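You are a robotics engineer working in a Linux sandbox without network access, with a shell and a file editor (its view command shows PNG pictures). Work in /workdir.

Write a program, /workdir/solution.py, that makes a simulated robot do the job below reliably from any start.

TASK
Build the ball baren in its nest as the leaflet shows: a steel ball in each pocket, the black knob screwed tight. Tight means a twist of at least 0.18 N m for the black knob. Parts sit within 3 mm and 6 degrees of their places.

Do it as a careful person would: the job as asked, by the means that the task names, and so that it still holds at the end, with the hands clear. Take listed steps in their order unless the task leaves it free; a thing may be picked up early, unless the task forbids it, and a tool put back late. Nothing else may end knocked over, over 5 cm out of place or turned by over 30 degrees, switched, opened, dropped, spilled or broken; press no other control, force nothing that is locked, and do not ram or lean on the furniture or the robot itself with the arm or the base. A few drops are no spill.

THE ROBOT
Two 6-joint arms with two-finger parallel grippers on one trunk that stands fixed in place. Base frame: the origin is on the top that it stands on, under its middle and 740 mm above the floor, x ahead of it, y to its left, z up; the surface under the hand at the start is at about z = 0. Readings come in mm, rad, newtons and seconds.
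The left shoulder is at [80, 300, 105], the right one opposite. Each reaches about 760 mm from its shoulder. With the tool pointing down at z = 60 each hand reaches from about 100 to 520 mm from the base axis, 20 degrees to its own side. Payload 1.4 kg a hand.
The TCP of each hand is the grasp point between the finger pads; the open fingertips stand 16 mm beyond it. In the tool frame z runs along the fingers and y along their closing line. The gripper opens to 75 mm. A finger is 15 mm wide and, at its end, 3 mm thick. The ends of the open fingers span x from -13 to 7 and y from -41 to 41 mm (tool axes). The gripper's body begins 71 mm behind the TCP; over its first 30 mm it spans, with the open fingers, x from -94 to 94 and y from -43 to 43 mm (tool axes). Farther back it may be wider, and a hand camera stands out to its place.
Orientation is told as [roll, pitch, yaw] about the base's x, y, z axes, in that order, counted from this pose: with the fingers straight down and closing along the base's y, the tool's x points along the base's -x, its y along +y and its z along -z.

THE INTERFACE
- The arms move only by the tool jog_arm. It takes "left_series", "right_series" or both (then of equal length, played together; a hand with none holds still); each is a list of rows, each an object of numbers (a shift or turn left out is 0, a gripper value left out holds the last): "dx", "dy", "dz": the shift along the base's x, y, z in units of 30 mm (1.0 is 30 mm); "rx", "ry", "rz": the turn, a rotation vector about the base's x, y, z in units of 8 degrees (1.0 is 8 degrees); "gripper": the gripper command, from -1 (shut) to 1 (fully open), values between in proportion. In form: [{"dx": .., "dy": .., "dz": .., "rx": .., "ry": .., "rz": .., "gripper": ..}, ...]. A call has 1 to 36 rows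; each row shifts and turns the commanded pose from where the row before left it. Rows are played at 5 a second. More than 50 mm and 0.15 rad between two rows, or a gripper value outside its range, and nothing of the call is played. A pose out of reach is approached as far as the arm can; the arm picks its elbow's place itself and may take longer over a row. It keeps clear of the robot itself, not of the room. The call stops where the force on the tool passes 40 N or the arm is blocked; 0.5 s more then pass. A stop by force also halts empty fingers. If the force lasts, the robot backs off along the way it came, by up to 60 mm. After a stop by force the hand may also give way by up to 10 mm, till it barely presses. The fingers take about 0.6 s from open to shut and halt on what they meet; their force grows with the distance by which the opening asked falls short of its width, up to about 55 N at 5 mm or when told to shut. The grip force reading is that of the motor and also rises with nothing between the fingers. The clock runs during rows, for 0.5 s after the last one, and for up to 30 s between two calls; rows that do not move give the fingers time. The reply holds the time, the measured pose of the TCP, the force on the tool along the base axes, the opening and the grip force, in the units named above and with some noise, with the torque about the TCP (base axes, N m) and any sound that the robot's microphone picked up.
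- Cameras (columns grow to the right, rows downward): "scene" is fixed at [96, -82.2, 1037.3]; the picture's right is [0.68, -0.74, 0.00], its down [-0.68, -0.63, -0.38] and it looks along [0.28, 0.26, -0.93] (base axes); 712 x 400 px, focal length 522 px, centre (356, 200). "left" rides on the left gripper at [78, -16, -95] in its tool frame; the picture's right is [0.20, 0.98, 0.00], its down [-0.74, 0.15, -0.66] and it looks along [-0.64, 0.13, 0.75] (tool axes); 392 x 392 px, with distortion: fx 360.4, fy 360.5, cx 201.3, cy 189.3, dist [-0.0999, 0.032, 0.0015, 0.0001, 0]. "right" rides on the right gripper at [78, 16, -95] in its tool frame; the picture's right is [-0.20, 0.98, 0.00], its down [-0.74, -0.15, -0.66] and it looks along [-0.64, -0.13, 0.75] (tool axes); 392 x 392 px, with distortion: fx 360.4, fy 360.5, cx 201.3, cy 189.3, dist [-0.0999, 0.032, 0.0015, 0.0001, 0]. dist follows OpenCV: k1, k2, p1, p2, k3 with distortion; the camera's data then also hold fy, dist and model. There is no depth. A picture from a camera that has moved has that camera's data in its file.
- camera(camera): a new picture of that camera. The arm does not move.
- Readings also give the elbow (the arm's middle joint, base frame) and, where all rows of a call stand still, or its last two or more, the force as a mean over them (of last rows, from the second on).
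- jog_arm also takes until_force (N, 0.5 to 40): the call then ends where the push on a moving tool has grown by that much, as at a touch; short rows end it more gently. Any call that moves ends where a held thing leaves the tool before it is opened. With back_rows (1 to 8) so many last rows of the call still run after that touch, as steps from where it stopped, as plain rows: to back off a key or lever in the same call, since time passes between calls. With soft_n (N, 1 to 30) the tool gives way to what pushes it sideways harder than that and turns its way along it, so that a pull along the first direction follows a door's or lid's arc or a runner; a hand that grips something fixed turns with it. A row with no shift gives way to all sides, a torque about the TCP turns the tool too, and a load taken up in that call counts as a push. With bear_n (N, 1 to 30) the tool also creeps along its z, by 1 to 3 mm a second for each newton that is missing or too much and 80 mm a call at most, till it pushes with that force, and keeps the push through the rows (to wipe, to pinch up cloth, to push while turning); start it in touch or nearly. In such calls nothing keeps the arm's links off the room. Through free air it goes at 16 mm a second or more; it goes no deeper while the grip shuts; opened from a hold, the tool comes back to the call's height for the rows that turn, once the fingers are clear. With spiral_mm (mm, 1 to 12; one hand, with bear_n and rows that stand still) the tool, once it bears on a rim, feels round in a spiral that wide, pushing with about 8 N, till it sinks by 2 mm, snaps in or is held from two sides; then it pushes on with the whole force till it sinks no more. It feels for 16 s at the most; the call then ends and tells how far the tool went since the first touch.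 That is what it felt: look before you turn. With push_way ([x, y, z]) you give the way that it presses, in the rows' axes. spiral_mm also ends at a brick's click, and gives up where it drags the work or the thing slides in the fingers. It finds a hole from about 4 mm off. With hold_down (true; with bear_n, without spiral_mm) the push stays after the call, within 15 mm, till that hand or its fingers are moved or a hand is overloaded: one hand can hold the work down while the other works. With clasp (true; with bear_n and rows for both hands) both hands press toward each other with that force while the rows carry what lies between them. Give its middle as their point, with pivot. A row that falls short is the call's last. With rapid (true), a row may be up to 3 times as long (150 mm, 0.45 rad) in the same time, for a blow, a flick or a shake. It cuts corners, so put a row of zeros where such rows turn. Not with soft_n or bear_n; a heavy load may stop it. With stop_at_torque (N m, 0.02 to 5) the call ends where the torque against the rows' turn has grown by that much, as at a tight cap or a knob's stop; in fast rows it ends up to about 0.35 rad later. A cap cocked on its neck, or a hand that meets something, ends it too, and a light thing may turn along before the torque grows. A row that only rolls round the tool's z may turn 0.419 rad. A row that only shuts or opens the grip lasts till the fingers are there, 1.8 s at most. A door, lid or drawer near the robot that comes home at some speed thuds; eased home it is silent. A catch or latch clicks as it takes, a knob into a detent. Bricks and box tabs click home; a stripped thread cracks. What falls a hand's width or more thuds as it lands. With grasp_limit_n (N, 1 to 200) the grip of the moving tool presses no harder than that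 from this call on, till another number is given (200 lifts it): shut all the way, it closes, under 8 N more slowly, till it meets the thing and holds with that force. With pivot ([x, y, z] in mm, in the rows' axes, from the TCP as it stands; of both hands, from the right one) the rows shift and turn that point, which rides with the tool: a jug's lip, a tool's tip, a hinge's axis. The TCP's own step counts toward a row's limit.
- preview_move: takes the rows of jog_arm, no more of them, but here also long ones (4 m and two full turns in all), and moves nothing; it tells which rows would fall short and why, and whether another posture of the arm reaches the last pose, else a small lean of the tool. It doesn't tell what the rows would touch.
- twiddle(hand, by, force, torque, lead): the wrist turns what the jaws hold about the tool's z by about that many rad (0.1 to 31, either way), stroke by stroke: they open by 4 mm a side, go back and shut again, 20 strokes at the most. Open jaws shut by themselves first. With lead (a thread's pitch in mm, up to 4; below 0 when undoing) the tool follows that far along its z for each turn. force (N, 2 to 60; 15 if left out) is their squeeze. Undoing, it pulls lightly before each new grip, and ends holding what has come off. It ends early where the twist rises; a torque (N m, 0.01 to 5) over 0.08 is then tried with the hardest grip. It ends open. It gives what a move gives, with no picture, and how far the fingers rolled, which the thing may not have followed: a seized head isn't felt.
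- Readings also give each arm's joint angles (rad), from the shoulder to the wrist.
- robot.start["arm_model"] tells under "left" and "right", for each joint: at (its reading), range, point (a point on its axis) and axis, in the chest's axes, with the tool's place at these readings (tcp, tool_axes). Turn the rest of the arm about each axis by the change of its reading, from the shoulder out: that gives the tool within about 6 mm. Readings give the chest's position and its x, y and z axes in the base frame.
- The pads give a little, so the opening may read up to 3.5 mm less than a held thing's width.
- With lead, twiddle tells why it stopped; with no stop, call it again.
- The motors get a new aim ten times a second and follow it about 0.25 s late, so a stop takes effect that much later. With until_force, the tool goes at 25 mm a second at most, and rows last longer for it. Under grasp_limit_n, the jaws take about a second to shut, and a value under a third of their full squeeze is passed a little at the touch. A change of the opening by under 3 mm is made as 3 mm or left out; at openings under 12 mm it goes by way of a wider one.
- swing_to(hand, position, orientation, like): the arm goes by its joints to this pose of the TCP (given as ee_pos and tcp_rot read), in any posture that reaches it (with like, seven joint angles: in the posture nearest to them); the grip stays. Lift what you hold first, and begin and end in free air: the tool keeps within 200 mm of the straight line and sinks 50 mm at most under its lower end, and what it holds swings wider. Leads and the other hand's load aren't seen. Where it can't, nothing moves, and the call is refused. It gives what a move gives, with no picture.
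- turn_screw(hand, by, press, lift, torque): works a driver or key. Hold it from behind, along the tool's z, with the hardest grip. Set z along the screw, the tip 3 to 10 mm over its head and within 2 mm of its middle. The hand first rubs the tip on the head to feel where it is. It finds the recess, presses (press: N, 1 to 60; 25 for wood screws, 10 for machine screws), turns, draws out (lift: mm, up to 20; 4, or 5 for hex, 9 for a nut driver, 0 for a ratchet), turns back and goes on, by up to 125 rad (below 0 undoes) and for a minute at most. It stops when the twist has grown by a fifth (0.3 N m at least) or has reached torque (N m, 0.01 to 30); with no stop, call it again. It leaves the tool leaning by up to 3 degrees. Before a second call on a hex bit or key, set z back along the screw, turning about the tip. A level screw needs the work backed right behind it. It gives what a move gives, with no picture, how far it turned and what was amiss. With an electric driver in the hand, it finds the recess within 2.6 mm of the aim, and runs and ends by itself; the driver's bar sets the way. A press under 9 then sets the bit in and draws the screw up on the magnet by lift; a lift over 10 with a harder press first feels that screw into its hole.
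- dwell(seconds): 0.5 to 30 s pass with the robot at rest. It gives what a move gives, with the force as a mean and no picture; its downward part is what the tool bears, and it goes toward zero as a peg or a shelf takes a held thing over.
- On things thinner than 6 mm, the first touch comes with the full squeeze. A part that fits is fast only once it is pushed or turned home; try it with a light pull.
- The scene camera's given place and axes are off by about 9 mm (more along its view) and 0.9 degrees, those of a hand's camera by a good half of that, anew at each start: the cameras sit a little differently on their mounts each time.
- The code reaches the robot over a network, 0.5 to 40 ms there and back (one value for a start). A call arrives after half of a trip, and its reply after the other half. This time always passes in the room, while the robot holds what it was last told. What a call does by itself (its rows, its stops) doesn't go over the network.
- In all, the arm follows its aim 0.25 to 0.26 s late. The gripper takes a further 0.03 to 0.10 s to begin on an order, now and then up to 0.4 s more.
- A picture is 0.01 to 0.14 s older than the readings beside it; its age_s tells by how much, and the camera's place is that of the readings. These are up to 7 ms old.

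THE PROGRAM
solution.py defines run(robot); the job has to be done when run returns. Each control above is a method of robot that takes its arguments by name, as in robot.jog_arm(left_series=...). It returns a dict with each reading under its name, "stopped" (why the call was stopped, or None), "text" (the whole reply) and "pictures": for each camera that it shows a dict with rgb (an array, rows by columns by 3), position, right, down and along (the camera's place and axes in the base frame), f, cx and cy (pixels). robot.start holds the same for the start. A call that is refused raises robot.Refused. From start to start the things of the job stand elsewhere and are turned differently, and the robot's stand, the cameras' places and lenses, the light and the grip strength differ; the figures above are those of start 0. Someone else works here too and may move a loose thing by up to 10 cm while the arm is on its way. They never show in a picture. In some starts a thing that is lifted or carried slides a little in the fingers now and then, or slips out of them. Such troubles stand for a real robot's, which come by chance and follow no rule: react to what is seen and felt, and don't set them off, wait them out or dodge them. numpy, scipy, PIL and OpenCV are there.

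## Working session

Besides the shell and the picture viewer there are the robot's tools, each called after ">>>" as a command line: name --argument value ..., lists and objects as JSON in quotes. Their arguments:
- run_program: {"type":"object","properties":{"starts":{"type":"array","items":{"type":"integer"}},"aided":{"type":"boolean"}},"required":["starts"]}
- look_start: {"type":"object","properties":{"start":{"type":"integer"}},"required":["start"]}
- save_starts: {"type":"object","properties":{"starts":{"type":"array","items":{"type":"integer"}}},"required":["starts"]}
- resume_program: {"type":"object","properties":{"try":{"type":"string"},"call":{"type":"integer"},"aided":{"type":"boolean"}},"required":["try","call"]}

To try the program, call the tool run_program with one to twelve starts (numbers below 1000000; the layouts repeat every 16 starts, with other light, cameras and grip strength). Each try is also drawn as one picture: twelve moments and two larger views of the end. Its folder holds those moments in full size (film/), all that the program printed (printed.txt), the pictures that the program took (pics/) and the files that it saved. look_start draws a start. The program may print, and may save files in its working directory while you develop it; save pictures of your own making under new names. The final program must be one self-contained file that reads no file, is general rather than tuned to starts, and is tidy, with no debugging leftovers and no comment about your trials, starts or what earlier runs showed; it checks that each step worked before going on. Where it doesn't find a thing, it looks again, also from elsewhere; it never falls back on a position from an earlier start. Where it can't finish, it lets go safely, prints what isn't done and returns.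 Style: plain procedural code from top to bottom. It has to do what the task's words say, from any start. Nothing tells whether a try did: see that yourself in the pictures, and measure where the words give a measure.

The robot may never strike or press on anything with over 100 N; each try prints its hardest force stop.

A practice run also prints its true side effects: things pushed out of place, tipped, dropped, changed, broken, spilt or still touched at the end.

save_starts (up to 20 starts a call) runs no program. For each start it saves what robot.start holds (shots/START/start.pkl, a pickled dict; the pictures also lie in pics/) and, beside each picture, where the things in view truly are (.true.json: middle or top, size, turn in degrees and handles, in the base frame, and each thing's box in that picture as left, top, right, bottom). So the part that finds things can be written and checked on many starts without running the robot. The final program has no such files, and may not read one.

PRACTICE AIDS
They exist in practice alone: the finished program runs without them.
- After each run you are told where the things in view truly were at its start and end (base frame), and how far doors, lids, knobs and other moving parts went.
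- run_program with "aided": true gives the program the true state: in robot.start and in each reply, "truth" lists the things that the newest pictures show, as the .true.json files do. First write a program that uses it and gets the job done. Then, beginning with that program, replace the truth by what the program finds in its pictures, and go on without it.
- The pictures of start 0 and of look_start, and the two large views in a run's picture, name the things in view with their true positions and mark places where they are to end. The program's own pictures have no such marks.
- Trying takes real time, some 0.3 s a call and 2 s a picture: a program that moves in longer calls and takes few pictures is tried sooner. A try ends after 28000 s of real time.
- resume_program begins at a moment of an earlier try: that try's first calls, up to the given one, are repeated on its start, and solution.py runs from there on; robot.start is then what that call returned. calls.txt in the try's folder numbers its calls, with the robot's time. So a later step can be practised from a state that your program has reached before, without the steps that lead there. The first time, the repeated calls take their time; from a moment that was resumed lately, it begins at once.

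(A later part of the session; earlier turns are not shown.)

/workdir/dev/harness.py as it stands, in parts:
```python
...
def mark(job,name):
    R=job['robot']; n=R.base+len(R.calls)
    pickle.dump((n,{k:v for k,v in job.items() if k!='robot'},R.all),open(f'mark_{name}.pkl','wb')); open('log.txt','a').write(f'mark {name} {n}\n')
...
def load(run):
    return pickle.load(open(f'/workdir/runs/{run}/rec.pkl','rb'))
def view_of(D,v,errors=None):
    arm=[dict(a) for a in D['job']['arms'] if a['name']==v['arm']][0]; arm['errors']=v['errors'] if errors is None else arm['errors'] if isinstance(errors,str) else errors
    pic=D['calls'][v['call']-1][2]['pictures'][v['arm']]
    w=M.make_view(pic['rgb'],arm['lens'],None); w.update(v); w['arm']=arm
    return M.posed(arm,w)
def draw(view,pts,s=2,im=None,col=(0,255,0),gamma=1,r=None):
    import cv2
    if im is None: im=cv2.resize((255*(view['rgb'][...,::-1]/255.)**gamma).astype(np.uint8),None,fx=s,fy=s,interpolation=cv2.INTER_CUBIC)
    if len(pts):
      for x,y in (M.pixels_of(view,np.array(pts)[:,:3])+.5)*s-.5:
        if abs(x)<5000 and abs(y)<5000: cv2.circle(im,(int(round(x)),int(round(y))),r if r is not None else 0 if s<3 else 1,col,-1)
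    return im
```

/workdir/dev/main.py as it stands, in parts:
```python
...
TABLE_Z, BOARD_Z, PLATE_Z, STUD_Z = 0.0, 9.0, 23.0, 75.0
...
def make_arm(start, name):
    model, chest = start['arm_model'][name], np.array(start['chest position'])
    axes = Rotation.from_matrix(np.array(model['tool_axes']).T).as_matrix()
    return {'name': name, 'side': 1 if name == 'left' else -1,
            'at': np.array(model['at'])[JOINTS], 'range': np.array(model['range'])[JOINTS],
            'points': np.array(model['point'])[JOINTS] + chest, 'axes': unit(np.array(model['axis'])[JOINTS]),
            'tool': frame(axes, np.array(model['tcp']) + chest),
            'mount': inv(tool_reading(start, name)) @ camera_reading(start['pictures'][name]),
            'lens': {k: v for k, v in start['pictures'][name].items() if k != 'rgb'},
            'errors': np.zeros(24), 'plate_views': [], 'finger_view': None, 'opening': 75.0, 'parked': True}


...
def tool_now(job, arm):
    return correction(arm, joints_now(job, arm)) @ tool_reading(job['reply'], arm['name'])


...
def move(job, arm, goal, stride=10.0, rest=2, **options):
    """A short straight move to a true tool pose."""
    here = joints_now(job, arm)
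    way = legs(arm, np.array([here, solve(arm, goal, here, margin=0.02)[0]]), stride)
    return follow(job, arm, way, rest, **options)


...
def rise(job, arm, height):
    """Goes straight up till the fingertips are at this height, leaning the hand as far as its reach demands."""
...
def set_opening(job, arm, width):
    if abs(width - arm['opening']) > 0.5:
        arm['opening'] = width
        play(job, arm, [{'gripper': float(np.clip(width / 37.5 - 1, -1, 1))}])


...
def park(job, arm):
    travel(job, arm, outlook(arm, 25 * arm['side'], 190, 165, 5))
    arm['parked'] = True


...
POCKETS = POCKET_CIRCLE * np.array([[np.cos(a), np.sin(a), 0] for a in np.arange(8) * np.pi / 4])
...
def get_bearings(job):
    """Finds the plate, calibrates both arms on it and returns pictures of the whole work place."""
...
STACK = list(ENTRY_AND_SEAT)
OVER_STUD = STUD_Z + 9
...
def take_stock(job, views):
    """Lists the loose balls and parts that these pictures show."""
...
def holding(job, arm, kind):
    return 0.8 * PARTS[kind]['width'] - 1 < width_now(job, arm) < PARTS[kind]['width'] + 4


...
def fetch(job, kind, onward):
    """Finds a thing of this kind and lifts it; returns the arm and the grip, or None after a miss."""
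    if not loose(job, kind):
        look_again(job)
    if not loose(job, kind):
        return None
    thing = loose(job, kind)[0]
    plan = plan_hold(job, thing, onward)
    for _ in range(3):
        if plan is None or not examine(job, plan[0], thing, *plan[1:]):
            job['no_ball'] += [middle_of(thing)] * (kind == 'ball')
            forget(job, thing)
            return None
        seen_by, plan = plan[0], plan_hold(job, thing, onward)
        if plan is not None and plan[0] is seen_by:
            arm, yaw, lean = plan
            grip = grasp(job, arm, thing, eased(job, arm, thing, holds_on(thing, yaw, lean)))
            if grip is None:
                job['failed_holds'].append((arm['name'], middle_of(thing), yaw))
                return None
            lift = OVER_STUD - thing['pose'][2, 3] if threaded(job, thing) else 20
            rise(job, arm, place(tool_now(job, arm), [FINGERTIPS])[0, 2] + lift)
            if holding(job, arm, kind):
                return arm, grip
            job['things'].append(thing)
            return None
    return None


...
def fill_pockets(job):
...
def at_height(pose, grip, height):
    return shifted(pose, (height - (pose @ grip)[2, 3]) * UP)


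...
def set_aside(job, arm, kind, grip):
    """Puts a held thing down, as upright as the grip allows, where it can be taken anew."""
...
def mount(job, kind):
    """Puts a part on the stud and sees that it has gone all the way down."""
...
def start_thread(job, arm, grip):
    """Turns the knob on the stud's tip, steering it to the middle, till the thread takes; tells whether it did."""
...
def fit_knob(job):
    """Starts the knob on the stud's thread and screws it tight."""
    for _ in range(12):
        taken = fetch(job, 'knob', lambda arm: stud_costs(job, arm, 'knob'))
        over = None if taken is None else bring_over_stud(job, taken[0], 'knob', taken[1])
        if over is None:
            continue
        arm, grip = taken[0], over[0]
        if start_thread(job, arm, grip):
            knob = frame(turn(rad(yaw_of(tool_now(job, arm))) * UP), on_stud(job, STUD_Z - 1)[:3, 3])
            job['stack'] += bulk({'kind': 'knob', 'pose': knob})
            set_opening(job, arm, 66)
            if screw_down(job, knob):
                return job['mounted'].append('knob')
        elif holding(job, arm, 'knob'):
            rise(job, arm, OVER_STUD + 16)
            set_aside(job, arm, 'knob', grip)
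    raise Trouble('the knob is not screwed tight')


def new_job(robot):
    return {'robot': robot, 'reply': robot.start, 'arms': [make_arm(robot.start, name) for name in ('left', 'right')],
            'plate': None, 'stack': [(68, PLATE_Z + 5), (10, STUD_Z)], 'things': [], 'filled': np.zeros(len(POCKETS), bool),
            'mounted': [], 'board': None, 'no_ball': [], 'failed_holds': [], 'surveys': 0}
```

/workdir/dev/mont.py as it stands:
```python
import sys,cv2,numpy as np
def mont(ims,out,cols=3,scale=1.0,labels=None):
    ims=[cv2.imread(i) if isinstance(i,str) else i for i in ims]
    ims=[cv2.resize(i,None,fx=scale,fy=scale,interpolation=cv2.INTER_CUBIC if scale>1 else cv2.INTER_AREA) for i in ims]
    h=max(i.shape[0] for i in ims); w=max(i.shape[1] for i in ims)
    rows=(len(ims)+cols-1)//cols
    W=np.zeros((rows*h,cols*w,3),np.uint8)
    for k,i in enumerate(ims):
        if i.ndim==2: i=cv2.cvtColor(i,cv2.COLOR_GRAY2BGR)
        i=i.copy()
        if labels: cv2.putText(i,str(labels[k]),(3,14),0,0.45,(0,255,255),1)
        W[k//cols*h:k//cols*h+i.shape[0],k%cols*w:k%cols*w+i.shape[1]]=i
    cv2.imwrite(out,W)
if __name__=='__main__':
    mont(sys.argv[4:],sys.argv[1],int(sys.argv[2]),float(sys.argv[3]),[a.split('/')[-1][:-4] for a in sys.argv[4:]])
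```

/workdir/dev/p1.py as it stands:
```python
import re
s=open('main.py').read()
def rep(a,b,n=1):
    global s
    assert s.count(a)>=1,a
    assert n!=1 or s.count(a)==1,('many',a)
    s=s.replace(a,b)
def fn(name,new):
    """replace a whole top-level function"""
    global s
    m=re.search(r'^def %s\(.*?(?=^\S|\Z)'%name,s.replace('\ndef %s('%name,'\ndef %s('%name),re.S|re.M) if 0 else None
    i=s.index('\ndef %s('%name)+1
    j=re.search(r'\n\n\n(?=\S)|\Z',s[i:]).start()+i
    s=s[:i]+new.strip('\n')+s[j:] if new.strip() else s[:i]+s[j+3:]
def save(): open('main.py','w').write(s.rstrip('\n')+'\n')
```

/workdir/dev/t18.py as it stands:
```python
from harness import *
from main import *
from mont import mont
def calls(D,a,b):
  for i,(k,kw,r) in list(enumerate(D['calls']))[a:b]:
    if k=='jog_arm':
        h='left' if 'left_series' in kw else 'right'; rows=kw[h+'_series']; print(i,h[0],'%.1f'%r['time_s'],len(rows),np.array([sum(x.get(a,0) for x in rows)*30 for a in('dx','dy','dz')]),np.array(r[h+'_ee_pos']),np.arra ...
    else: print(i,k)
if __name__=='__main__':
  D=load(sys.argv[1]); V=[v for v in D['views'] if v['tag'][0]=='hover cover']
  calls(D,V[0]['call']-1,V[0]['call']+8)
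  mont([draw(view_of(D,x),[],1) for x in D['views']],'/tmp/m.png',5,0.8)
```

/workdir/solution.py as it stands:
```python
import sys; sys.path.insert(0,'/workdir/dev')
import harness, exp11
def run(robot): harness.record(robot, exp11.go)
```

```bash
cd /workdir; cut -c1-250 runs/025_start17/log.txt
```

```text
617 examine right True knob [ 292 -153   24] t0 s0.94 err [ 2.9  1.7 -0.7] t0
623 grasp knob [ 2.6 -0.  28.8] w42.5
626 measure_grip knob [-1.5 -0.2  0.5] [ 0.9 -0.7 -0.6]
632 measure_grip knob [-0.2 -0.   0.2] [ 0.2 -0.7 -0.1]
634 measure_grip knob [ 0.2 -0.2 -0.2] [-0.9  0.2  0.2]
636 measure_grip knob [-0.1  0.2  0.1] [ 0.6  0.3 -0.2]
638 measure_grip knob [ 0.1  0.1 -0.4] [ 0.3 -0.7  8.1]
646 thread_holds False [2.6 5.1 7.5] [1.  1.6] f11 [1.9 1.8] f4 [2.7 1. ] f6 [([303.0, -8.0, 90.0], -15.0, 1), ([301.0, -10.0, 44.0], -90.0, 0)]
647 measure_grip knob [-0.2 -0.1  0.4] [ 0.   0.4 20.9]
649 measure_grip knob [-0.  -0.1  0. ] [-0.6 -0.3  0.5]
651 measure_grip knob [0.2 0.2 0.2] [0.7 0.4 0.2]
660 thread_holds True [2.8 0.1 9. ] [-1.9 -3.4] f11 [-2.5 -2.8] f11 [-1.  -1.2] f3 [([300.0, -11.0, 89.0], -50.0, 0), ([300.0, -11.0, 44.0], -90.0, 0)]
660 start_thread right True
663 sight_knob [295.8 -12.8  74.1] q0.80 [([300.0, -11.0, 89.0], -50.0, 0), ([300.0, -11.0, 44.0], -90.0, 0)]
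666 stroke right 199 False t0.07 f[5.0, 4.7, 4.0]
669 sight_knob [295.9 -11.6  73.7] q0.79 [([300.0, -11.0, 89.0], 112.0, 0), ([300.0, -11.0, 44.0], -90.0, 0)]
674 stroke right 181 False t0.10 f[4.3, 2.2, 9.1]
677 sight_knob [295.8 -11.8  73.1] q0.76 [([300.0, -11.0, 88.0], -69.0, 0), ([300.0, -11.0, 44.0], -90.0, 0)]
681 stroke right 181 False t0.07 f[6.4, 3.1, 3.6]
684 sight_knob [295.7 -11.8  72.4] q0.73 [([300.0, -11.0, 88.0], 111.0, 0), ([300.0, -11.0, 44.0], -90.0, 0)]
687 stroke right 181 False t0.03 f[4.5, 2.7, 1.1]
690 sight_knob [295.8 -11.5  71.7] q0.76 [([300.0, -10.0, 87.0], -69.0, 0), ([300.0, -10.0, 44.0], -91.0, 0)]
693 stroke right 181 False t0.05 f[5.3, 3.5, 1.6]
696 sight_knob [295.8 -11.5  71.1] q0.75 [([300.0, -11.0, 86.0], 111.0, 0), ([300.0, -11.0, 44.0], -91.0, 0)]
701 stroke right 181 False t0.07 f[5.1, 2.9, 5.0]
704 sight_knob [296.2 -11.6  70.5] q0.73 [([300.0, -11.0, 86.0], -70.0, 0), ([300.0, -11.0, 44.0], -91.0, 0)]
708 stroke right 181 False t0.06 f[-0.8, -2.4, 0.9]
711 sight_knob [295.9 -11.3  69.9] q0.83 [([300.0, -11.0, 85.0], 110.0, 0), ([300.0, -11.0, 44.0], -92.0, 0)]
715 stroke right 181 False t0.07 f[3.5, -1.8, 1.6]
718 sight_knob [295.9 -11.6  69.4] q0.75 [([300.0, -11.0, 84.0], -71.0, 0), ([300.0, -11.0, 44.0], -92.0, 0)]
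721 stroke right 181 False t0.04 f[6.5, 2.6, 3.8]
724 sight_knob [296.  -11.3  68.5] q0.77 [([300.0, -11.0, 84.0], 109.0, 0), ([300.0, -11.0, 44.0], -92.0, 0)]
728 play stopped in row 30 (right hand): the torque grew by the amount asked; the co
732 stroke right 181 True t0.64 f[4.1, 2.1, 0.9]
```

```bash
cd /workdir/dev; cat > e.py <<'E'
from p1 import *
import p1
p1.s=s[:s.index('def new_job(robot):')]+'''# ---------------------------------------------------------------- the job

def new_job(robot):
    return {'robot': robot, 'reply': robot.start, 'arms': [make_arm(robot.start, name) for name in ('left', 'right')],
            'plate': None, 'board': None, 'stack': [(68, PLATE_Z + 5), (10, STUD_Z)], 'filled': np.zeros(len(POCKETS), bool),
            'mounted': [], 'things': [], 'no_ball': [], 'failed_holds': [], 'surveys': 0}


def let_go(job, arm):
    """Puts down what the hand still holds."""
    if arm['load'] is None or not holding(job, arm, arm['load'][0]):
        return
    rise(job, arm, OVER_STUD + 30)
    try:
        set_aside(job, arm, *arm['load'])
    except Trouble:
        move(job, arm, at_height(tool_now(job, arm), arm['load'][1], TABLE_Z), 4, until_force=10)


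def run(robot):
    job = new_job(robot)
    try:
        for arm in job['arms']:
            park(job, arm)
        take_stock(job, get_bearings(job))
        fill_pockets(job)
        for kind in STACK[:-1]:
            mount(job, kind)
        fit_knob(job)
        print('The ball baren is built and its knob is tight.')
    except (Trouble, robot.Refused) as trouble:
        missing = ['balls'] * (not job['filled'].all()) + STACK[len(job['mounted']):]
        print('Stopped: %s. Not in place: %s.' % (trouble, ', '.join(missing)))
    for arm in sorted(job['arms'], key=lambda arm: arm['parked']):
        let_go(job, arm)
        set_opening(job, arm, 75)
        park(job, arm)
'''
rep("'opening': 75.0, 'parked': True}","'opening': 75.0, 'load': None, 'parked': True}")
rep('''        arm['opening'] = width
''','''        arm['opening'], arm['load'] = width, None
''')
rep('''            lift = OVER_STUD - thing''','''            arm['load'] = (kind, grip)
            lift = OVER_STUD - thing''')
rep('''        if start_thread(job, arm, grip):
''','''        if start_thread(job, arm, grip):
''')
save()
E
python e.py
cat > exp12.py <<'E'
from devlog import *
def after(name,label):
    f=getattr(M,name)
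    def g(job,*a):
        r=f(job,*a); mark(job,label(*a)); return r
    setattr(M,name,g)
after('fill_pockets',lambda:'balls'); after('mount',lambda k:k)
_ts=M.take_stock
def ts(job,v):
    _ts(job,v)
    if job['surveys']==0: mark(job,'found')
M.take_stock=ts
def go(R): M.run(R)
E
sed -i 's/exp11/exp12/g' ../solution.py
```

```text
(no output)
```

>>> run_program --starts '[0,6,9,3]' --aided true

```text
start 0: the program ran to its end; ended at 1512 s after 894 calls; force stops 0; side effects: none; picture: runs/026_start0/film.png
truly, at the start (base frame, mm): steel ball middle [224.0, 239.0, 8.0], turned -55.0 degrees; steel ball middle [290.0, 263.0, 17.0], turned -90.0 degrees; steel ball middle [322.0, 314.0, 17.0], turned -113.0 degrees; steel ball middle [251.0, 285.0, 17.0], turned 150.0 degrees; steel ball middle [323.0, 203.0, 17.0], turned -148.0 degrees; steel ball middle [373.0, 342.0, 17.0], turned 34.0 degrees; steel ball middle [374.0, 446.0, 8.0], turned -168.0 degrees; steel ball middle [392.0, 378.0, 17.0], turned 176.0 degrees; white thrust disc middle [441.0, 199.0, 16.0], turned 177.0 degrees; red cushion ring middle [432.0, 452.0, 10.0], turned 104.0 degrees; beech cover middle [446.0, -120.0, 28.0], turned -117.0 degrees; brass collar middle [215.0, -45.0, 4.0], turned 78.0 degrees; black knob middle [157.0, 135.0, 16.0], turned -71.0 degrees; yellow t-shirt middle [472.0, -397.0, 35.0], its own corners (two of the hem, then the upper outer ends) [[395.0, -404.0, 5.0], [467.0, -395.0, 6.0], [523.0, -498.0, 5.0], [418.0, -322.0, 5.0]], the middle of its top edge [558.0, -421.0, 9.0], 21% lying open; washing tub middle [470.0, -410.0, 43.0], turned -90.0 degrees; ball plate middle [350.0, 90.0, 44.0], turned -90.0 degrees
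truly, at the end (base frame, mm): beech cover middle [350.0, 91.0, 41.0], turned -97.0 degrees; brass collar middle [351.0, 90.0, 64.0], turned 29.0 degrees; black knob middle [290.0, -19.0, 31.0], turned -64.0 degrees; yellow t-shirt middle [472.0, -397.0, 35.0], its own corners (two of the hem, then the upper outer ends) [[395.0, -404.0, 5.0], [467.0, -395.0, 6.0], [523.0, -498.0, 5.0], [418.0, -322.0, 5.0]], the middle of its top edge [558.0, -421.0, 9.0], 21% lying open; washing tub middle [470.0, -410.0, 43.0], turned -90.0 degrees; ball plate middle [350.0, 90.0, 44.0], turned -90.0 degrees; baren work board middle [375.0, 90.0, 10.0], turned -90.0 degrees
233 examine left False disc [441 204  16] t0 s1.07 err [  2.5 -50.    0.3] t0
264 play stopped in row 2 (right hand): the arm was blocked; the commanded pose is n
271 look_again ['disc', 'ring', 'cover', 'collar', 'knob']
319 measure_grip ring [ 1.7 -0.3 -3.4] [-1.2  0.5 -0.4]
423 set_aside left knob [292 -18  31] t100 s0.00
429 examine left False knob [292 -18  31] t100 s0.00 err [-2.1 -2.8  0.4] t97
468 look_again ['knob']
476 examine left False knob [293 -14  29] t90 s1.06 err [-1.9  1.3 -1.6] t97
514 look_again ['knob']
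522 examine left False knob [292 -14  29] t90 s0.79 err [-2.4  0.9 -1.6] t97
553 play stopped in row 2 (right hand): the arm was blocked (forearm on something ou
560 look_again ['knob']
568 examine left False knob [292 -14  30] t90 s0.83 err [-2.9  0.7 -0.9] t97
606 look_again ['knob']
614 examine left False knob [292 -14  29] t90 s0.80 err [-2.2  1.4 -1.5] t97
652 look_again ['knob']
660 examine left False knob [293 -15  30] t90 s0.80 err [-1.  -0.3 -0.8] t97
691 play stopped in row 3 (right hand): the arm was blocked (forearm on something ou
698 look_again ['knob']
706 examine left False knob [292 -13  29] t90 s0.81 err [-2.6  1.9 -1.5] t97
744 look_again ['knob']
748 play ['left hand out of reach, approached as far as the arm can']
750 play ['left hand out of reach, approached as far as the arm can']
752 play ['left hand out of reach, approached as far as the arm can']
753 examine left False knob [-34  35  19] t60 s0.82 err [-328.2   50.4  -12. ] t97
791 look_again ['knob']
799 examine left False knob [293 -15  30] t90 s0.81 err [-1.8  0.5 -0.8] t97
830 play stopped in row 2 (right hand): the arm was blocked (forearm on something ou
837 look_again ['knob']
845 examine left False knob [292 -14  29] t90 s0.83 err [-2.3  0.9 -1.5] t97
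883 look_again ['knob']
891 examine left False knob [292 -14  29] t90 s1.06 err [-2.6  1.4 -1.6] t97
Stopped: the knob is not screwed tight. Not in place: knob.
cpu 192 s

start 6: the program ran to its end; ended at 854 s after 461 calls; force stops 0; side effects: none; picture: runs/026_start6/film.png
truly, at the start (base frame, mm): steel ball middle [232.0, 128.0, 17.0], turned -75.0 degrees; steel ball middle [188.0, 145.0, 17.0], turned -33.0 degrees; steel ball middle [207.0, 314.0, 17.0], turned -94.0 degrees; steel ball middle [188.0, 237.0, 17.0], turned -4.0 degrees; steel ball middle [353.0, 405.0, 8.0], turned -170.0 degrees; steel ball middle [364.0, 325.0, 17.0], turned 107.0 degrees; steel ball middle [300.0, 405.0, 8.0], turned -70.0 degrees; steel ball middle [405.0, 278.0, 17.0], turned 36.0 degrees; white thrust disc middle [422.0, 199.0, 16.0], turned 12.0 degrees; red cushion ring middle [424.0, 335.0, 14.0], turned -159.0 degrees; beech cover middle [370.0, -120.0, 28.0], turned -90.0 degrees; brass collar middle [141.0, -25.0, 4.0], turned 19.0 degrees; black knob middle [159.0, 82.0, 18.0], turned -47.0 degrees; yellow t-shirt middle [422.0, -447.0, 35.0], its own corners (two of the hem, then the upper outer ends) [[345.0, -454.0, 5.0], [417.0, -445.0, 6.0], [473.0, -548.0, 5.0], [368.0, -372.0, 5.0]], the middle of its top edge [508.0, -471.0, 9.0], 21% lying open; washing tub middle [420.0, -460.0, 43.0], turned -90.0 degrees; baren work board middle [325.0, 40.0, 10.0], turned -90.0 degrees
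truly, at the end (base frame, mm): beech cover middle [297.0, 37.0, 41.0], turned -73.0 degrees; brass collar middle [297.0, 37.0, 64.0], turned -5.0 degrees; black knob middle [296.0, 37.0, 83.0], turned 99.0 degrees; yellow t-shirt middle [422.0, -447.0, 35.0], its own corners (two of the hem, then the upper outer ends) [[345.0, -454.0, 5.0], [417.0, -445.0, 6.0], [473.0, -548.0, 5.0], [368.0, -372.0, 5.0]], the middle of its top edge [508.0, -471.0, 9.0], 21% lying open; washing tub middle [420.0, -460.0, 43.0], turned -90.0 degrees; ball plate middle [296.0, 37.0, 44.0], turned -92.0 degrees; baren work board middle [321.0, 37.0, 10.0], turned -90.0 degrees
345 set_aside left knob [410 141  25] t1 s0.00
452 play stopped in row 26 (left hand): the torque grew by the amount asked; the com
456 stroke left 181 True t0.65 f[2.7, -4.6, 3.6]
The ball baren is built and its knob is tight.
cpu 51 s

start 9: the program ran to its end; ended at 806 s after 451 calls; force stops 0; side effects: none; picture: runs/026_start9/film.png
truly, at the start (base frame, mm): steel ball middle [343.0, 119.0, 17.0], turned -7.0 degrees; steel ball middle [260.0, 199.0, 17.0], turned -47.0 degrees; steel ball middle [249.0, 250.0, 17.0], turned -149.0 degrees; steel ball middle [254.0, 304.0, 17.0], turned 46.0 degrees; steel ball middle [411.0, 309.0, 17.0], turned -61.0 degrees; steel ball middle [468.0, 292.0, 17.0], turned -36.0 degrees; steel ball middle [385.0, 365.0, 17.0], turned -22.0 degrees; white thrust disc middle [467.0, 186.0, 16.0], turned -10.0 degrees; red cushion ring middle [451.0, 385.0, 12.0], turned 16.0 degrees; beech cover middle [441.0, -101.0, 28.0], turned -73.0 degrees; brass collar middle [362.0, -219.0, 13.0], turned -53.0 degrees; black knob middle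 [251.0, -193.0, 25.0], turned -164.0 degrees; yellow t-shirt middle [472.0, -447.0, 35.0], its own corners (two of the hem, then the upper outer ends) [[395.0, -454.0, 5.0], [467.0, -445.0, 6.0], [523.0, -548.0, 5.0], [418.0, -372.0, 5.0]], the middle of its top edge [558.0, -471.0, 9.0], 21% lying open; washing tub middle [470.0, -460.0, 43.0], turned -90.0 degrees; ball plate middle [350.0, 40.0, 44.0], turned -90.0 degrees; baren work board middle [375.0, 40.0, 10.0], turned -90.0 degrees
truly, at the end (base frame, mm): beech cover middle [351.0, 40.0, 41.0], turned -55.0 degrees; brass collar middle [351.0, 40.0, 64.0], turned -30.0 degrees; black knob middle [351.0, 39.0, 83.0], turned -117.0 degrees; yellow t-shirt middle [472.0, -447.0, 35.0], its own corners (two of the hem, then the upper outer ends) [[395.0, -454.0, 5.0], [467.0, -445.0, 6.0], [523.0, -548.0, 5.0], [418.0, -372.0, 5.0]], the middle of its top edge [558.0, -471.0, 9.0], 21% lying open; washing tub middle [470.0, -460.0, 43.0], turned -90.0 degrees; ball plate middle [351.0, 39.0, 44.0], turned -92.0 degrees; baren work board middle [376.0, 39.0, 10.0], turned -90.0 degrees
442 play stopped in row 28 (left hand): the torque grew by the amount asked; the com
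446 stroke left 181 True t0.63 f[-1.9, -0.5, -0.1]
The ball baren is built and its knob is tight.
cpu 49 s

start 3: the program ran to its end; ended at 822 s after 451 calls; force stops 0; side effects: none; picture: runs/026_start3/film.png
truly, at the start (base frame, mm): steel ball middle [190.0, 118.0, 8.0], turned 53.0 degrees; steel ball middle [153.0, 157.0, 8.0], turned 29.0 degrees; steel ball middle [235.0, 309.0, 17.0], turned 83.0 degrees; steel ball middle [224.0, 243.0, 8.0], turned -76.0 degrees; steel ball middle [458.0, 302.0, 17.0], turned 4.0 degrees; steel ball middle [308.0, 65.0, 17.0], turned -79.0 degrees; steel ball middle [509.0, 252.0, 17.0], turned -7.0 degrees; steel ball middle [262.0, 71.0, 17.0], turned -135.0 degrees; white thrust disc middle [434.0, 142.0, 16.0], turned 85.0 degrees; red cushion ring middle [395.0, 327.0, 14.0], turned 25.0 degrees; beech cover middle [465.0, -155.0, 28.0], turned 77.0 degrees; brass collar middle [269.0, -129.0, 13.0], turned -70.0 degrees; black knob middle [274.0, -226.0, 25.0], turned -13.0 degrees; yellow t-shirt middle [472.0, -497.0, 35.0], its own corners (two of the hem, then the upper outer ends) [[395.0, -504.0, 5.0], [467.0, -495.0, 6.0], [523.0, -598.0, 5.0], [418.0, -422.0, 5.0]], the middle of its top edge [558.0, -521.0, 9.0], 21% lying open; washing tub middle [470.0, -510.0, 43.0], turned -90.0 degrees; ball plate middle [350.0, -10.0, 44.0], turned -90.0 degrees
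truly, at the end (base frame, mm): steel ball middle [323.0, -9.0, 20.0], turned -79.0 degrees; steel ball middle [334.0, 14.0, 20.0], turned -137.0 degrees; white thrust disc middle [357.0, -9.0, 35.0], turned 52.0 degrees; red cushion ring middle [357.0, -9.0, 37.0], turned 63.0 degrees; beech cover middle [356.0, -9.0, 41.0], turned 112.0 degrees; black knob middle [356.0, -10.0, 83.0], turned 78.0 degrees; yellow t-shirt middle [472.0, -497.0, 35.0], its own corners (two of the hem, then the upper outer ends) [[395.0, -504.0, 5.0], [467.0, -495.0, 6.0], [523.0, -598.0, 5.0], [418.0, -422.0, 5.0]], the middle of its top edge [558.0, -521.0, 9.0], 21% lying open; washing tub middle [470.0, -510.0, 43.0], turned -90.0 degrees; ball plate middle [356.0, -10.0, 44.0], turned -91.0 degrees; baren work board middle [381.0, -9.0, 10.0], turned -90.0 degrees
443 play stopped in row 30 (right hand): the torque grew by the amount asked; the co
446 stroke right 181 True t0.62 f[8.0, 4.4, 4.9]
The ball baren is built and its knob is tight.
cpu 52 s
```

```bash
cd /workdir/dev; grep -v measure_grip ../runs/026_start3/log.txt | cut -c1-210 | sed -n '1,200p' | grep -v "grasp ball"; python - <<'E'
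from t18 import *
D=load('026_start3'); last=None
for v in D['views']:
    b=[t['centre'][:2] for t in v['truth'] or [] if t['name']=='baren work board']
    if b and b!=last: print(v['call'],v['tag'][1][-2:],b); last=b
D=load('026_start0')
for i,(k,kw,r) in enumerate(D['calls']):
    if r.get('stopped') and 'blocked' in r['stopped']: print(i,r['stopped'][:200],r['right_ee_pos'],r['right_elbow'],r['right_force'],r['right_joint angles'])
calls(D,548,555)
E
```

```text
40 fit_arm left n10 0.52 [ 0.  -0.3  0.3 -0.6  1.7 -0.6]
69 fit_arm right n10 0.70 [ 0.4  0.2  0.3 -2.2  0.4  0.5]
77 take_stock disc [437 147  16] t0 s1.11; ring [397 332  14] t0 s1.19; cover [ 474 -149   27] t0 s0.96; collar [ 275 -125   13] t0 s1.14; knob [ 280 -222   24] t0 s0.96; ball [265  75  17] t0 s0.84; ball [310 
mark found 77
81 examine left True ball [267  75  17] t0 s1.23 err [ 1.  -0.3  0. ] t0
94 read_pockets --.o..-- [354.7  -5.6] q0.94
97 examine left True ball [311  68  17] t0 s1.15 err [-0.9 -1.3  0. ] t0
110 read_pockets .---.o-- [355.4  -5.4] q0.87
113 examine left True ball [157 161   8] t0 s1.26 err [ 0.2  1.2 -0. ] t0
129 read_pockets ..----.- [355.4  -4.9] q0.91
132 examine left True ball [193 120   8] t0 s1.27 err [-0.9 -0.9 -0. ] t0
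145 read_pockets .-oo---o [354.6  -4.3] q0.95
150 examine left True ball [224 248   8] t0 s1.11 err [-2.4  0.3 -0. ] t0
163 read_pockets -oo---.o [356.   -4.4] q0.95
166 examine left True ball [462 308  17] t0 s1.24 err [ 1.3 -0.6  0. ] t0
180 read_pockets -o----.- [355.7  -4.5] q0.91
185 examine left True ball [237 312  17] t0 s1.15 err [-0.3 -1.2 -0. ] t3
198 read_pockets oo---oo- [355.3  -5.4] q0.90
203 examine left True ball [514 258  17] t0 s1.01 err [ 2.5 -0.3 -0. ] t0
217 read_pockets oooooo-- [355.2  -5.2] q0.89
220 read_pockets oooooo-- [362.2  -3.6] q0.95
222 read_pockets -ooooooo [360.6  -5.2] q0.95
mark balls 222
225 examine left True disc [443 147  17] t0 s1.09 err [-6.1 -0.6  1.4] t0
233 settle 2.3
234 grasp disc [-1.7  0.  21.4] w22.4
243 find_hole disc left True n1 (0.1 0.3 z-5.3)
246 slide_on disc True
248 find_on_stud disc [362  -5  36] t0 s0.93 [ 0.7 -0.  29.4] err [-6.3 -0.1  1.4] t0
mark disc 248
253 examine left True ring [403 333  15] t0 s1.25 err [-5.5  0.9  0.8] t0
259 grasp ring [-0.3  0.  18.7] w44.2
270 find_hole ring left True n1 (-0.1 -0.4 z-6.1)
274 slide_on ring True
276 find_on_stud ring [363  -5  37] t0 s1.15 [ 0.9 -0.5 31.5] err [-6.1 -0.5 -0.5] t0
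mark ring 276
280 examine right True cover [ 478 -148   28] t0 s1.02 err [-4.5  1.6  0.1] t0
285 grasp cover [ 7.4  0.  44.5] w38.9
295 settle 1.8
302 find_hole cover right True n5 (-0.7 -0.3 z-0.6) (0.4 -0.5 z-0.7) (0.0 1.0 z-0.8) (1.4 0.6 z-0.1) (-0.9 1.2 z-6.5)
308 slide_on cover True
310 find_on_stud cover [360  -5  42] t1 s0.91 [-1.3  0.2 23.2] err [-7.5  0.1  0.6] t0
mark cover 310
313 examine right True collar [ 282 -125   13] t0 s1.12 err [-4.4 -1.   0.2] t0
319 grasp collar [-0.3 -0.  17.3] w21.3
330 find_hole collar right True n2 (-0.9 -0.7 z0.2) (0.4 0.4 z-5.2)
334 slide_on collar True
336 find_on_stud collar [360  -4  65] t1 s0.93 [ 0.3 -0.3 61.3] err [-5.7 -0.4  1.3] t0
mark collar 336
343 examine right True knob [ 287 -221   24] t0 s0.97 err [-4.9 -0.7 -0.8] t0
348 grasp knob [ 3.5  0.1 29.7] w43.1
372 thread_holds True [3.2 0.1 7.5] [1.4 0.2] f8 [ 1. -1.] f8 [ 0.8 -0.8] f6 [([356.0, -10.0, 89.0], 77.0, 0), ([356.0, -10.0, 44.0], -90.0, 0)]
372 start_thread right True
375 sight_knob [359.7  -4.5  74. ] q0.79 [([356.0, -10.0, 89.0], 77.0, 0), ([356.0, -10.0, 44.0], -90.0, 0)]
378 settle 1.7
380 stroke right 185 False t0.05 f[2.3, 3.0, -0.4]
383 sight_knob [359.9  -4.1  73.8] q0.84 [([356.0, -10.0, 89.0], -107.0, 0), ([356.0, -10.0, 44.0], -92.0, 0)]
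387 stroke right 181 False t0.08 f[3.5, 2.6, 6.8]
390 sight_knob [360.1  -3.9  73.4] q0.76 [([356.0, -10.0, 88.0], 74.0, 0), ([356.0, -10.0, 44.0], -92.0, 0)]
393 settle 2.2
395 stroke right 181 False t0.06 f[3.3, 3.3, 6.2]
398 sight_knob [359.8  -3.8  72.7] q0.80 [([356.0, -10.0, 88.0], -106.0, 0), ([356.0, -10.0, 44.0], -92.0, 0)]
401 stroke right 181 False t0.03 f[5.2, 3.3, 2.6]
404 sight_knob [359.9  -4.2  71.9] q0.85 [([356.0, -10.0, 87.0], 74.0, 0), ([356.0, -10.0, 44.0], -92.0, 0)]
409 stroke right 182 False t0.05 f[5.7, 3.2, 6.9]
412 sight_knob [359.7  -3.8  71.5] q0.80 [([356.0, -10.0, 86.0], -106.0, 0), ([356.0, -10.0, 44.0], -92.0, 0)]
415 stroke right 181 False t0.07 f[5.5, 2.4, 1.9]
418 sight_knob [360.1  -3.9  70.9] q0.77 [([356.0, -10.0, 86.0], 74.0, 0), ([356.0, -10.0, 44.0], -92.0, 0)]
423 stroke right 181 False t0.07 f[4.1, 1.2, 4.5]
426 sight_knob [359.8  -3.5  70.1] q0.84 [([356.0, -10.0, 85.0], -106.0, 0), ([356.0, -10.0, 44.0], -92.0, 0)]
429 stroke right 181 False t0.06 f[5.4, 2.0, 3.4]
432 sight_knob [359.9  -3.6  69.6] q0.79 [([357.0, -10.0, 84.0], 74.0, 0), ([357.0, -10.0, 44.0], -92.0, 0)]
436 stroke right 181 False t0.07 f[5.4, 2.0, 2.2]
439 sight_knob [360.   -3.5  67.9] q0.80 [([357.0, -9.0, 84.0], -106.0, 0), ([357.0, -9.0, 44.0], -92.0, 0)]
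443 play stopped in row 30 (right hand): the torque grew by the amount asked; the co
446 stroke right 181 True t0.62 f[8.0, 4.4, 4.9]
4 ['get_bearings', 'survey'] [[375.0, -10.0]]
220 ['check_pockets', 'look_at'] [[381.0, -10.0]]
432 ['g', 'sight_knob'] [[382.0, -10.0]]
439 ['g', 'sight_knob'] [[381.0, -9.0]]
263 stopped in row 2 (right hand): the arm was blocked; the commanded pose is now the measured one [290.9, -491.3, 163.0] [126.0, -354.9, 360.9] [-4.0, 7.1, -2.5] [-0.689, 0.251, 0.0, 1.384, 1.466, 1.546, -0.106]
552 stopped in row 2 (right hand): the arm was blocked (forearm on something outside); the commanded pose is now the measured one [291.7, -494.2, 160.2] [126.1, -353.9, 361.0] [-0.9, 8.4, -2.6] [-0.691, 0.25, 0.0, 1.395, 1.447, 1.552, -0.112]
690 stopped in row 3 (right hand): the arm was blocked (forearm on something outside); the commanded pose is now the measured one [283.5, -491.3, 160.7] [121.9, -352.0, 362.0] [-4.6, 5.5, -4.0] [-0.698, 0.23, 0.0, 1.419, 1.456, 1.557, -0.117]
829 stopped in row 2 (right hand): the arm was blocked (forearm on something outside); the commanded pose is now the measured one [292.3, -493.3, 161.6] [126.2, -354.8, 361.1] [-3.1, 7.4, -3.0] [-0.688, 0.253, 0.0, 1.388, 1.456, 1.55, -0.119]
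548 r 919.4 7 [  -1.5 -133.9   -2.3] [ 362.4 -369.1  159.6] [2.6 0.3 1.6] 74.9 0.0 None ['stops so far']
549 camera
550 r 921.6 8 [ -73.4 -141.5    0.5] [ 295.7 -497.9  160.7] [ 8.  18.3 -0.7] 74.9 0.0 None ['the right forearm leant on something, up to 30 N', 'stops so far']
551 camera
552 r 922.5 10 [-95.8 103.8 -51.1] [ 291.7 -494.2  160.2] [-0.9  8.4 -2.6] 74.9 0.0 stopped in row 2 (right hand): the arm was blocked (forearm on something outside); the commanded pose is now the measured one ['the right forearm leant on something, up to 29 N', 'stops so far', 'stopped in row 2 (right hand)']
553 camera
554 r 925.4 12 [-63.1 212.3 -49.8] [ 229.5 -284.9  111. ] [4.3 1.5 1.7] 74.9 0.0 None ['the right forearm leant on something, up to 11 N', 'stops so far']
```

View /workdir/runs/026_start0/film.png

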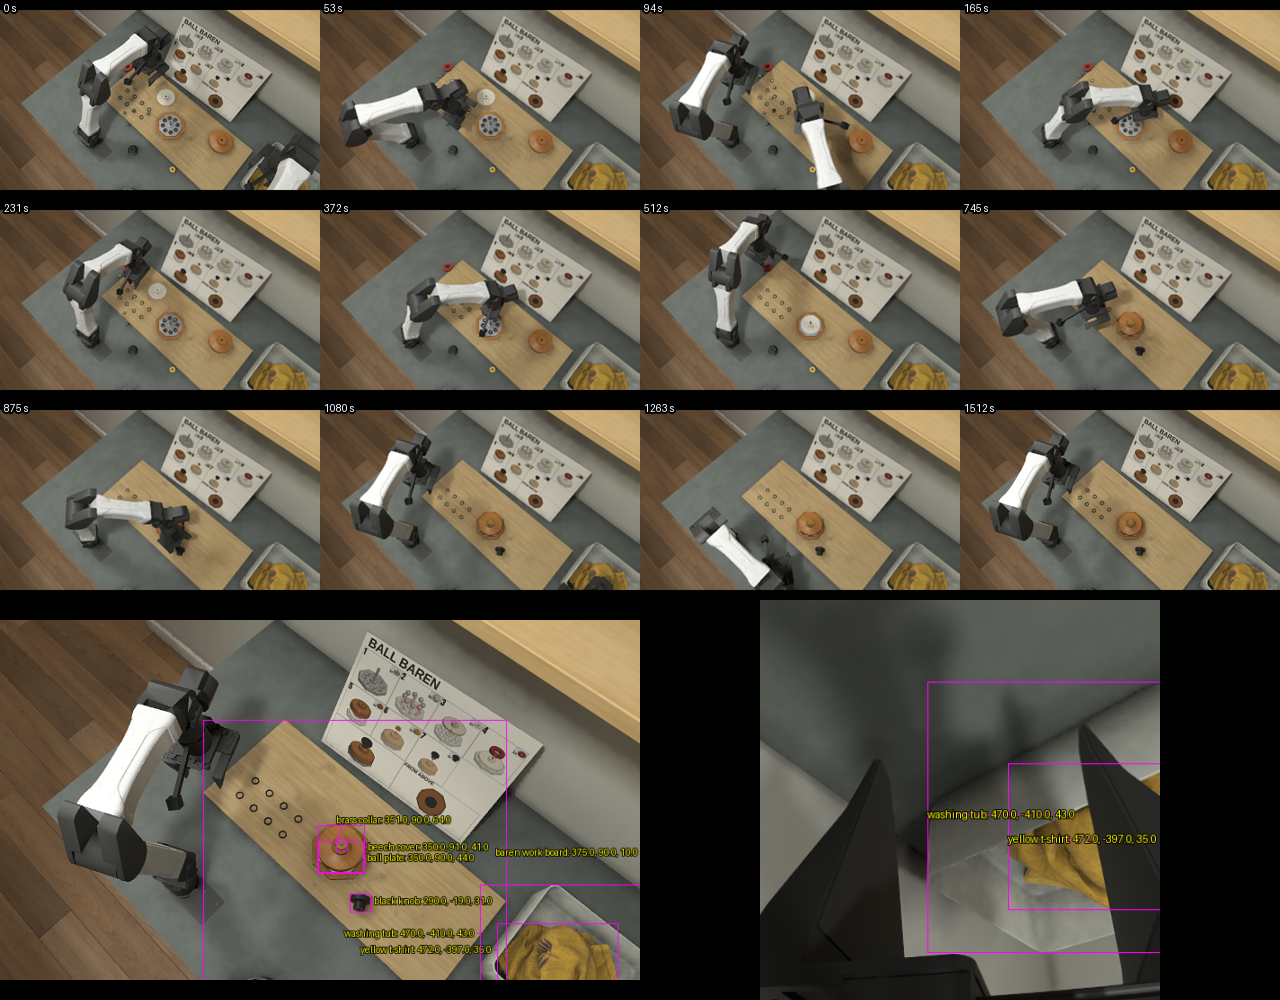

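```bash
cd /workdir/dev; cat > t37.py <<'E'
from t18 import *
import glob,os
for run in sys.argv[1:]:
  for p in sorted(glob.glob('../runs/%s*/rec.pkl'%run)):
    D=pickle.load(open(p,'rb'))
    for i,(k,kw,r) in enumerate(D['calls']):
        odd=[x for x in r if ' ' in x and not x.startswith(('left_','right_','chest','stops so','stopped in','left joints','right joints'))]
        if odd:
            h='left' if 'left_series' in kw else 'right'
            print(p.split('/')[2],i,odd,r[h+'_ee_pos'],[r[x] for x in odd if r[x]])
E
python t37.py 026 013 016 018 | cut -c1-220 | head -40; python - <<'E'
from t18 import *
D=load('026_start0')
V=[v for v in D['views'] if v['arm']=='right' and v['tool'][1,3]<-380][:8]
mont([draw(view_of(D,v),[],1,gamma=.7)[::-1,::-1] for v in V],'/tmp/m.png',4,1.0,[str(v['tool'][:3,3].round()) for v in V])
E
```

```text
026_start0 261 ['the right forearm leant on something, up to 29 N'] [297.4, -497.0, 163.2] []
026_start0 263 ['the right forearm leant on something, up to 29 N'] [290.9, -491.3, 163.0] []
026_start0 265 ['the right forearm leant on something, up to 7 N'] [230.8, -285.6, 111.6] []
026_start0 550 ['the right forearm leant on something, up to 30 N'] [295.7, -497.9, 160.7] []
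026_start0 552 ['the right forearm leant on something, up to 29 N'] [291.7, -494.2, 160.2] []
026_start0 554 ['the right forearm leant on something, up to 11 N'] [229.5, -284.9, 111.0] []
026_start0 688 ['the right forearm leant on something, up to 29 N'] [294.0, -497.5, 161.2] []
026_start0 690 ['the right forearm leant on something, up to 27 N'] [283.5, -491.3, 160.7] []
026_start0 692 ['the right forearm leant on something, up to 5 N'] [231.4, -286.2, 110.9] []
026_start0 747 ['left hand out of reach, approached as far as the arm can'] [117.8, 62.9, 120.8] ["row 5 (row 5: the arm would meet the robot's body; short by 11.0 mm and 0.07 rad)"]
026_start0 749 ['left hand out of reach, approached as far as the arm can'] [117.9, 62.8, 120.5] ["row 1 (row 1: the arm would meet the robot's body; short by 24.0 mm and 0.105 rad)"]
026_start0 751 ['left hand out of reach, approached as far as the arm can'] [107.3, 56.5, 178.9] ["row 3 (row 3: the arm would meet the robot's body; short by 4.0 mm and 0.035 rad)"]
026_start0 827 ['the right forearm leant on something, up to 34 N', 'hardest press of base, trunk or arm so far'] [296.5, -499.0, 161.0] ['32 N']
026_start0 829 ['the right forearm leant on something, up to 32 N', 'hardest press of base, trunk or arm so far'] [292.3, -493.3, 161.6] ['32 N']
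026_start0 831 ['the right forearm leant on something, up to 6 N', 'hardest press of base, trunk or arm so far'] [230.7, -285.3, 109.2] ['32 N']
026_start0 833 ['hardest press of base, trunk or arm so far'] [178.5, -179.7, 114.6] ['32 N']
026_start0 835 ['hardest press of base, trunk or arm so far'] [88.0, -131.3, 113.1] ['32 N']
026_start0 837 ['hardest press of base, trunk or arm so far'] [234.6, 378.6, 159.1] ['32 N']
026_start0 838 ['hardest press of base, trunk or arm so far'] [230.6, -382.4, 164.0] ['32 N']
026_start0 839 ['hardest press of base, trunk or arm so far'] [301.1, -4.8, 77.2] ['32 N']
026_start0 841 ['hardest press of base, trunk or arm so far'] [284.0, 21.9, 69.3] ['32 N']
026_start0 843 ['hardest press of base, trunk or arm so far'] [297.3, -6.0, 80.4] ['32 N']
026_start0 845 ['hardest press of base, trunk or arm so far'] [297.2, -6.2, 80.1] ['32 N']
026_start0 846 ['hardest press of base, trunk or arm so far'] [72.9, 11.5, 165.7] ['32 N']
026_start0 848 ['hardest press of base, trunk or arm so far'] [191.7, 47.9, 163.6] ['32 N']
026_start0 850 ['hardest press of base, trunk or arm so far'] [290.8, 123.9, 166.2] ['32 N']
026_start0 852 ['hardest press of base, trunk or arm so far'] [341.7, 238.7, 163.5] ['32 N']
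026_start0 854 ['hardest press of base, trunk or arm so far'] [332.1, 388.9, 161.9] ['32 N']
026_start0 856 ['hardest press of base, trunk or arm so far'] [154.0, 436.8, 111.0] ['32 N']
026_start0 858 ['hardest press of base, trunk or arm so far'] [223.3, 347.4, 109.0] ['32 N']
026_start0 860 ['hardest press of base, trunk or arm so far'] [216.0, 230.2, 111.5] ['32 N']
026_start0 862 ['hardest press of base, trunk or arm so far'] [145.5, 157.2, 110.3] ['32 N']
026_start0 864 ['hardest press of base, trunk or arm so far'] [237.9, 379.7, 164.2] ['32 N']
026_start0 865 ['hardest press of base, trunk or arm so far'] [81.0, -11.8, 167.7] ['32 N']
026_start0 867 ['hardest press of base, trunk or arm so far'] [199.2, -47.1, 165.7] ['32 N']
026_start0 869 ['hardest press of base, trunk or arm so far'] [293.3, -132.2, 164.1] ['32 N']
026_start0 871 ['hardest press of base, trunk or arm so far'] [345.0, -243.6, 164.6] ['32 N']
026_start0 873 ['hardest press of base, trunk or arm so far'] [330.8, -391.6, 158.9] ['32 N']
026_start0 875 ['hardest press of base, trunk or arm so far'] [148.1, -443.6, 112.0] ['32 N']
026_start0 877 ['hardest press of base, trunk or arm so far'] [219.7, -351.6, 111.5] ['32 N']
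```

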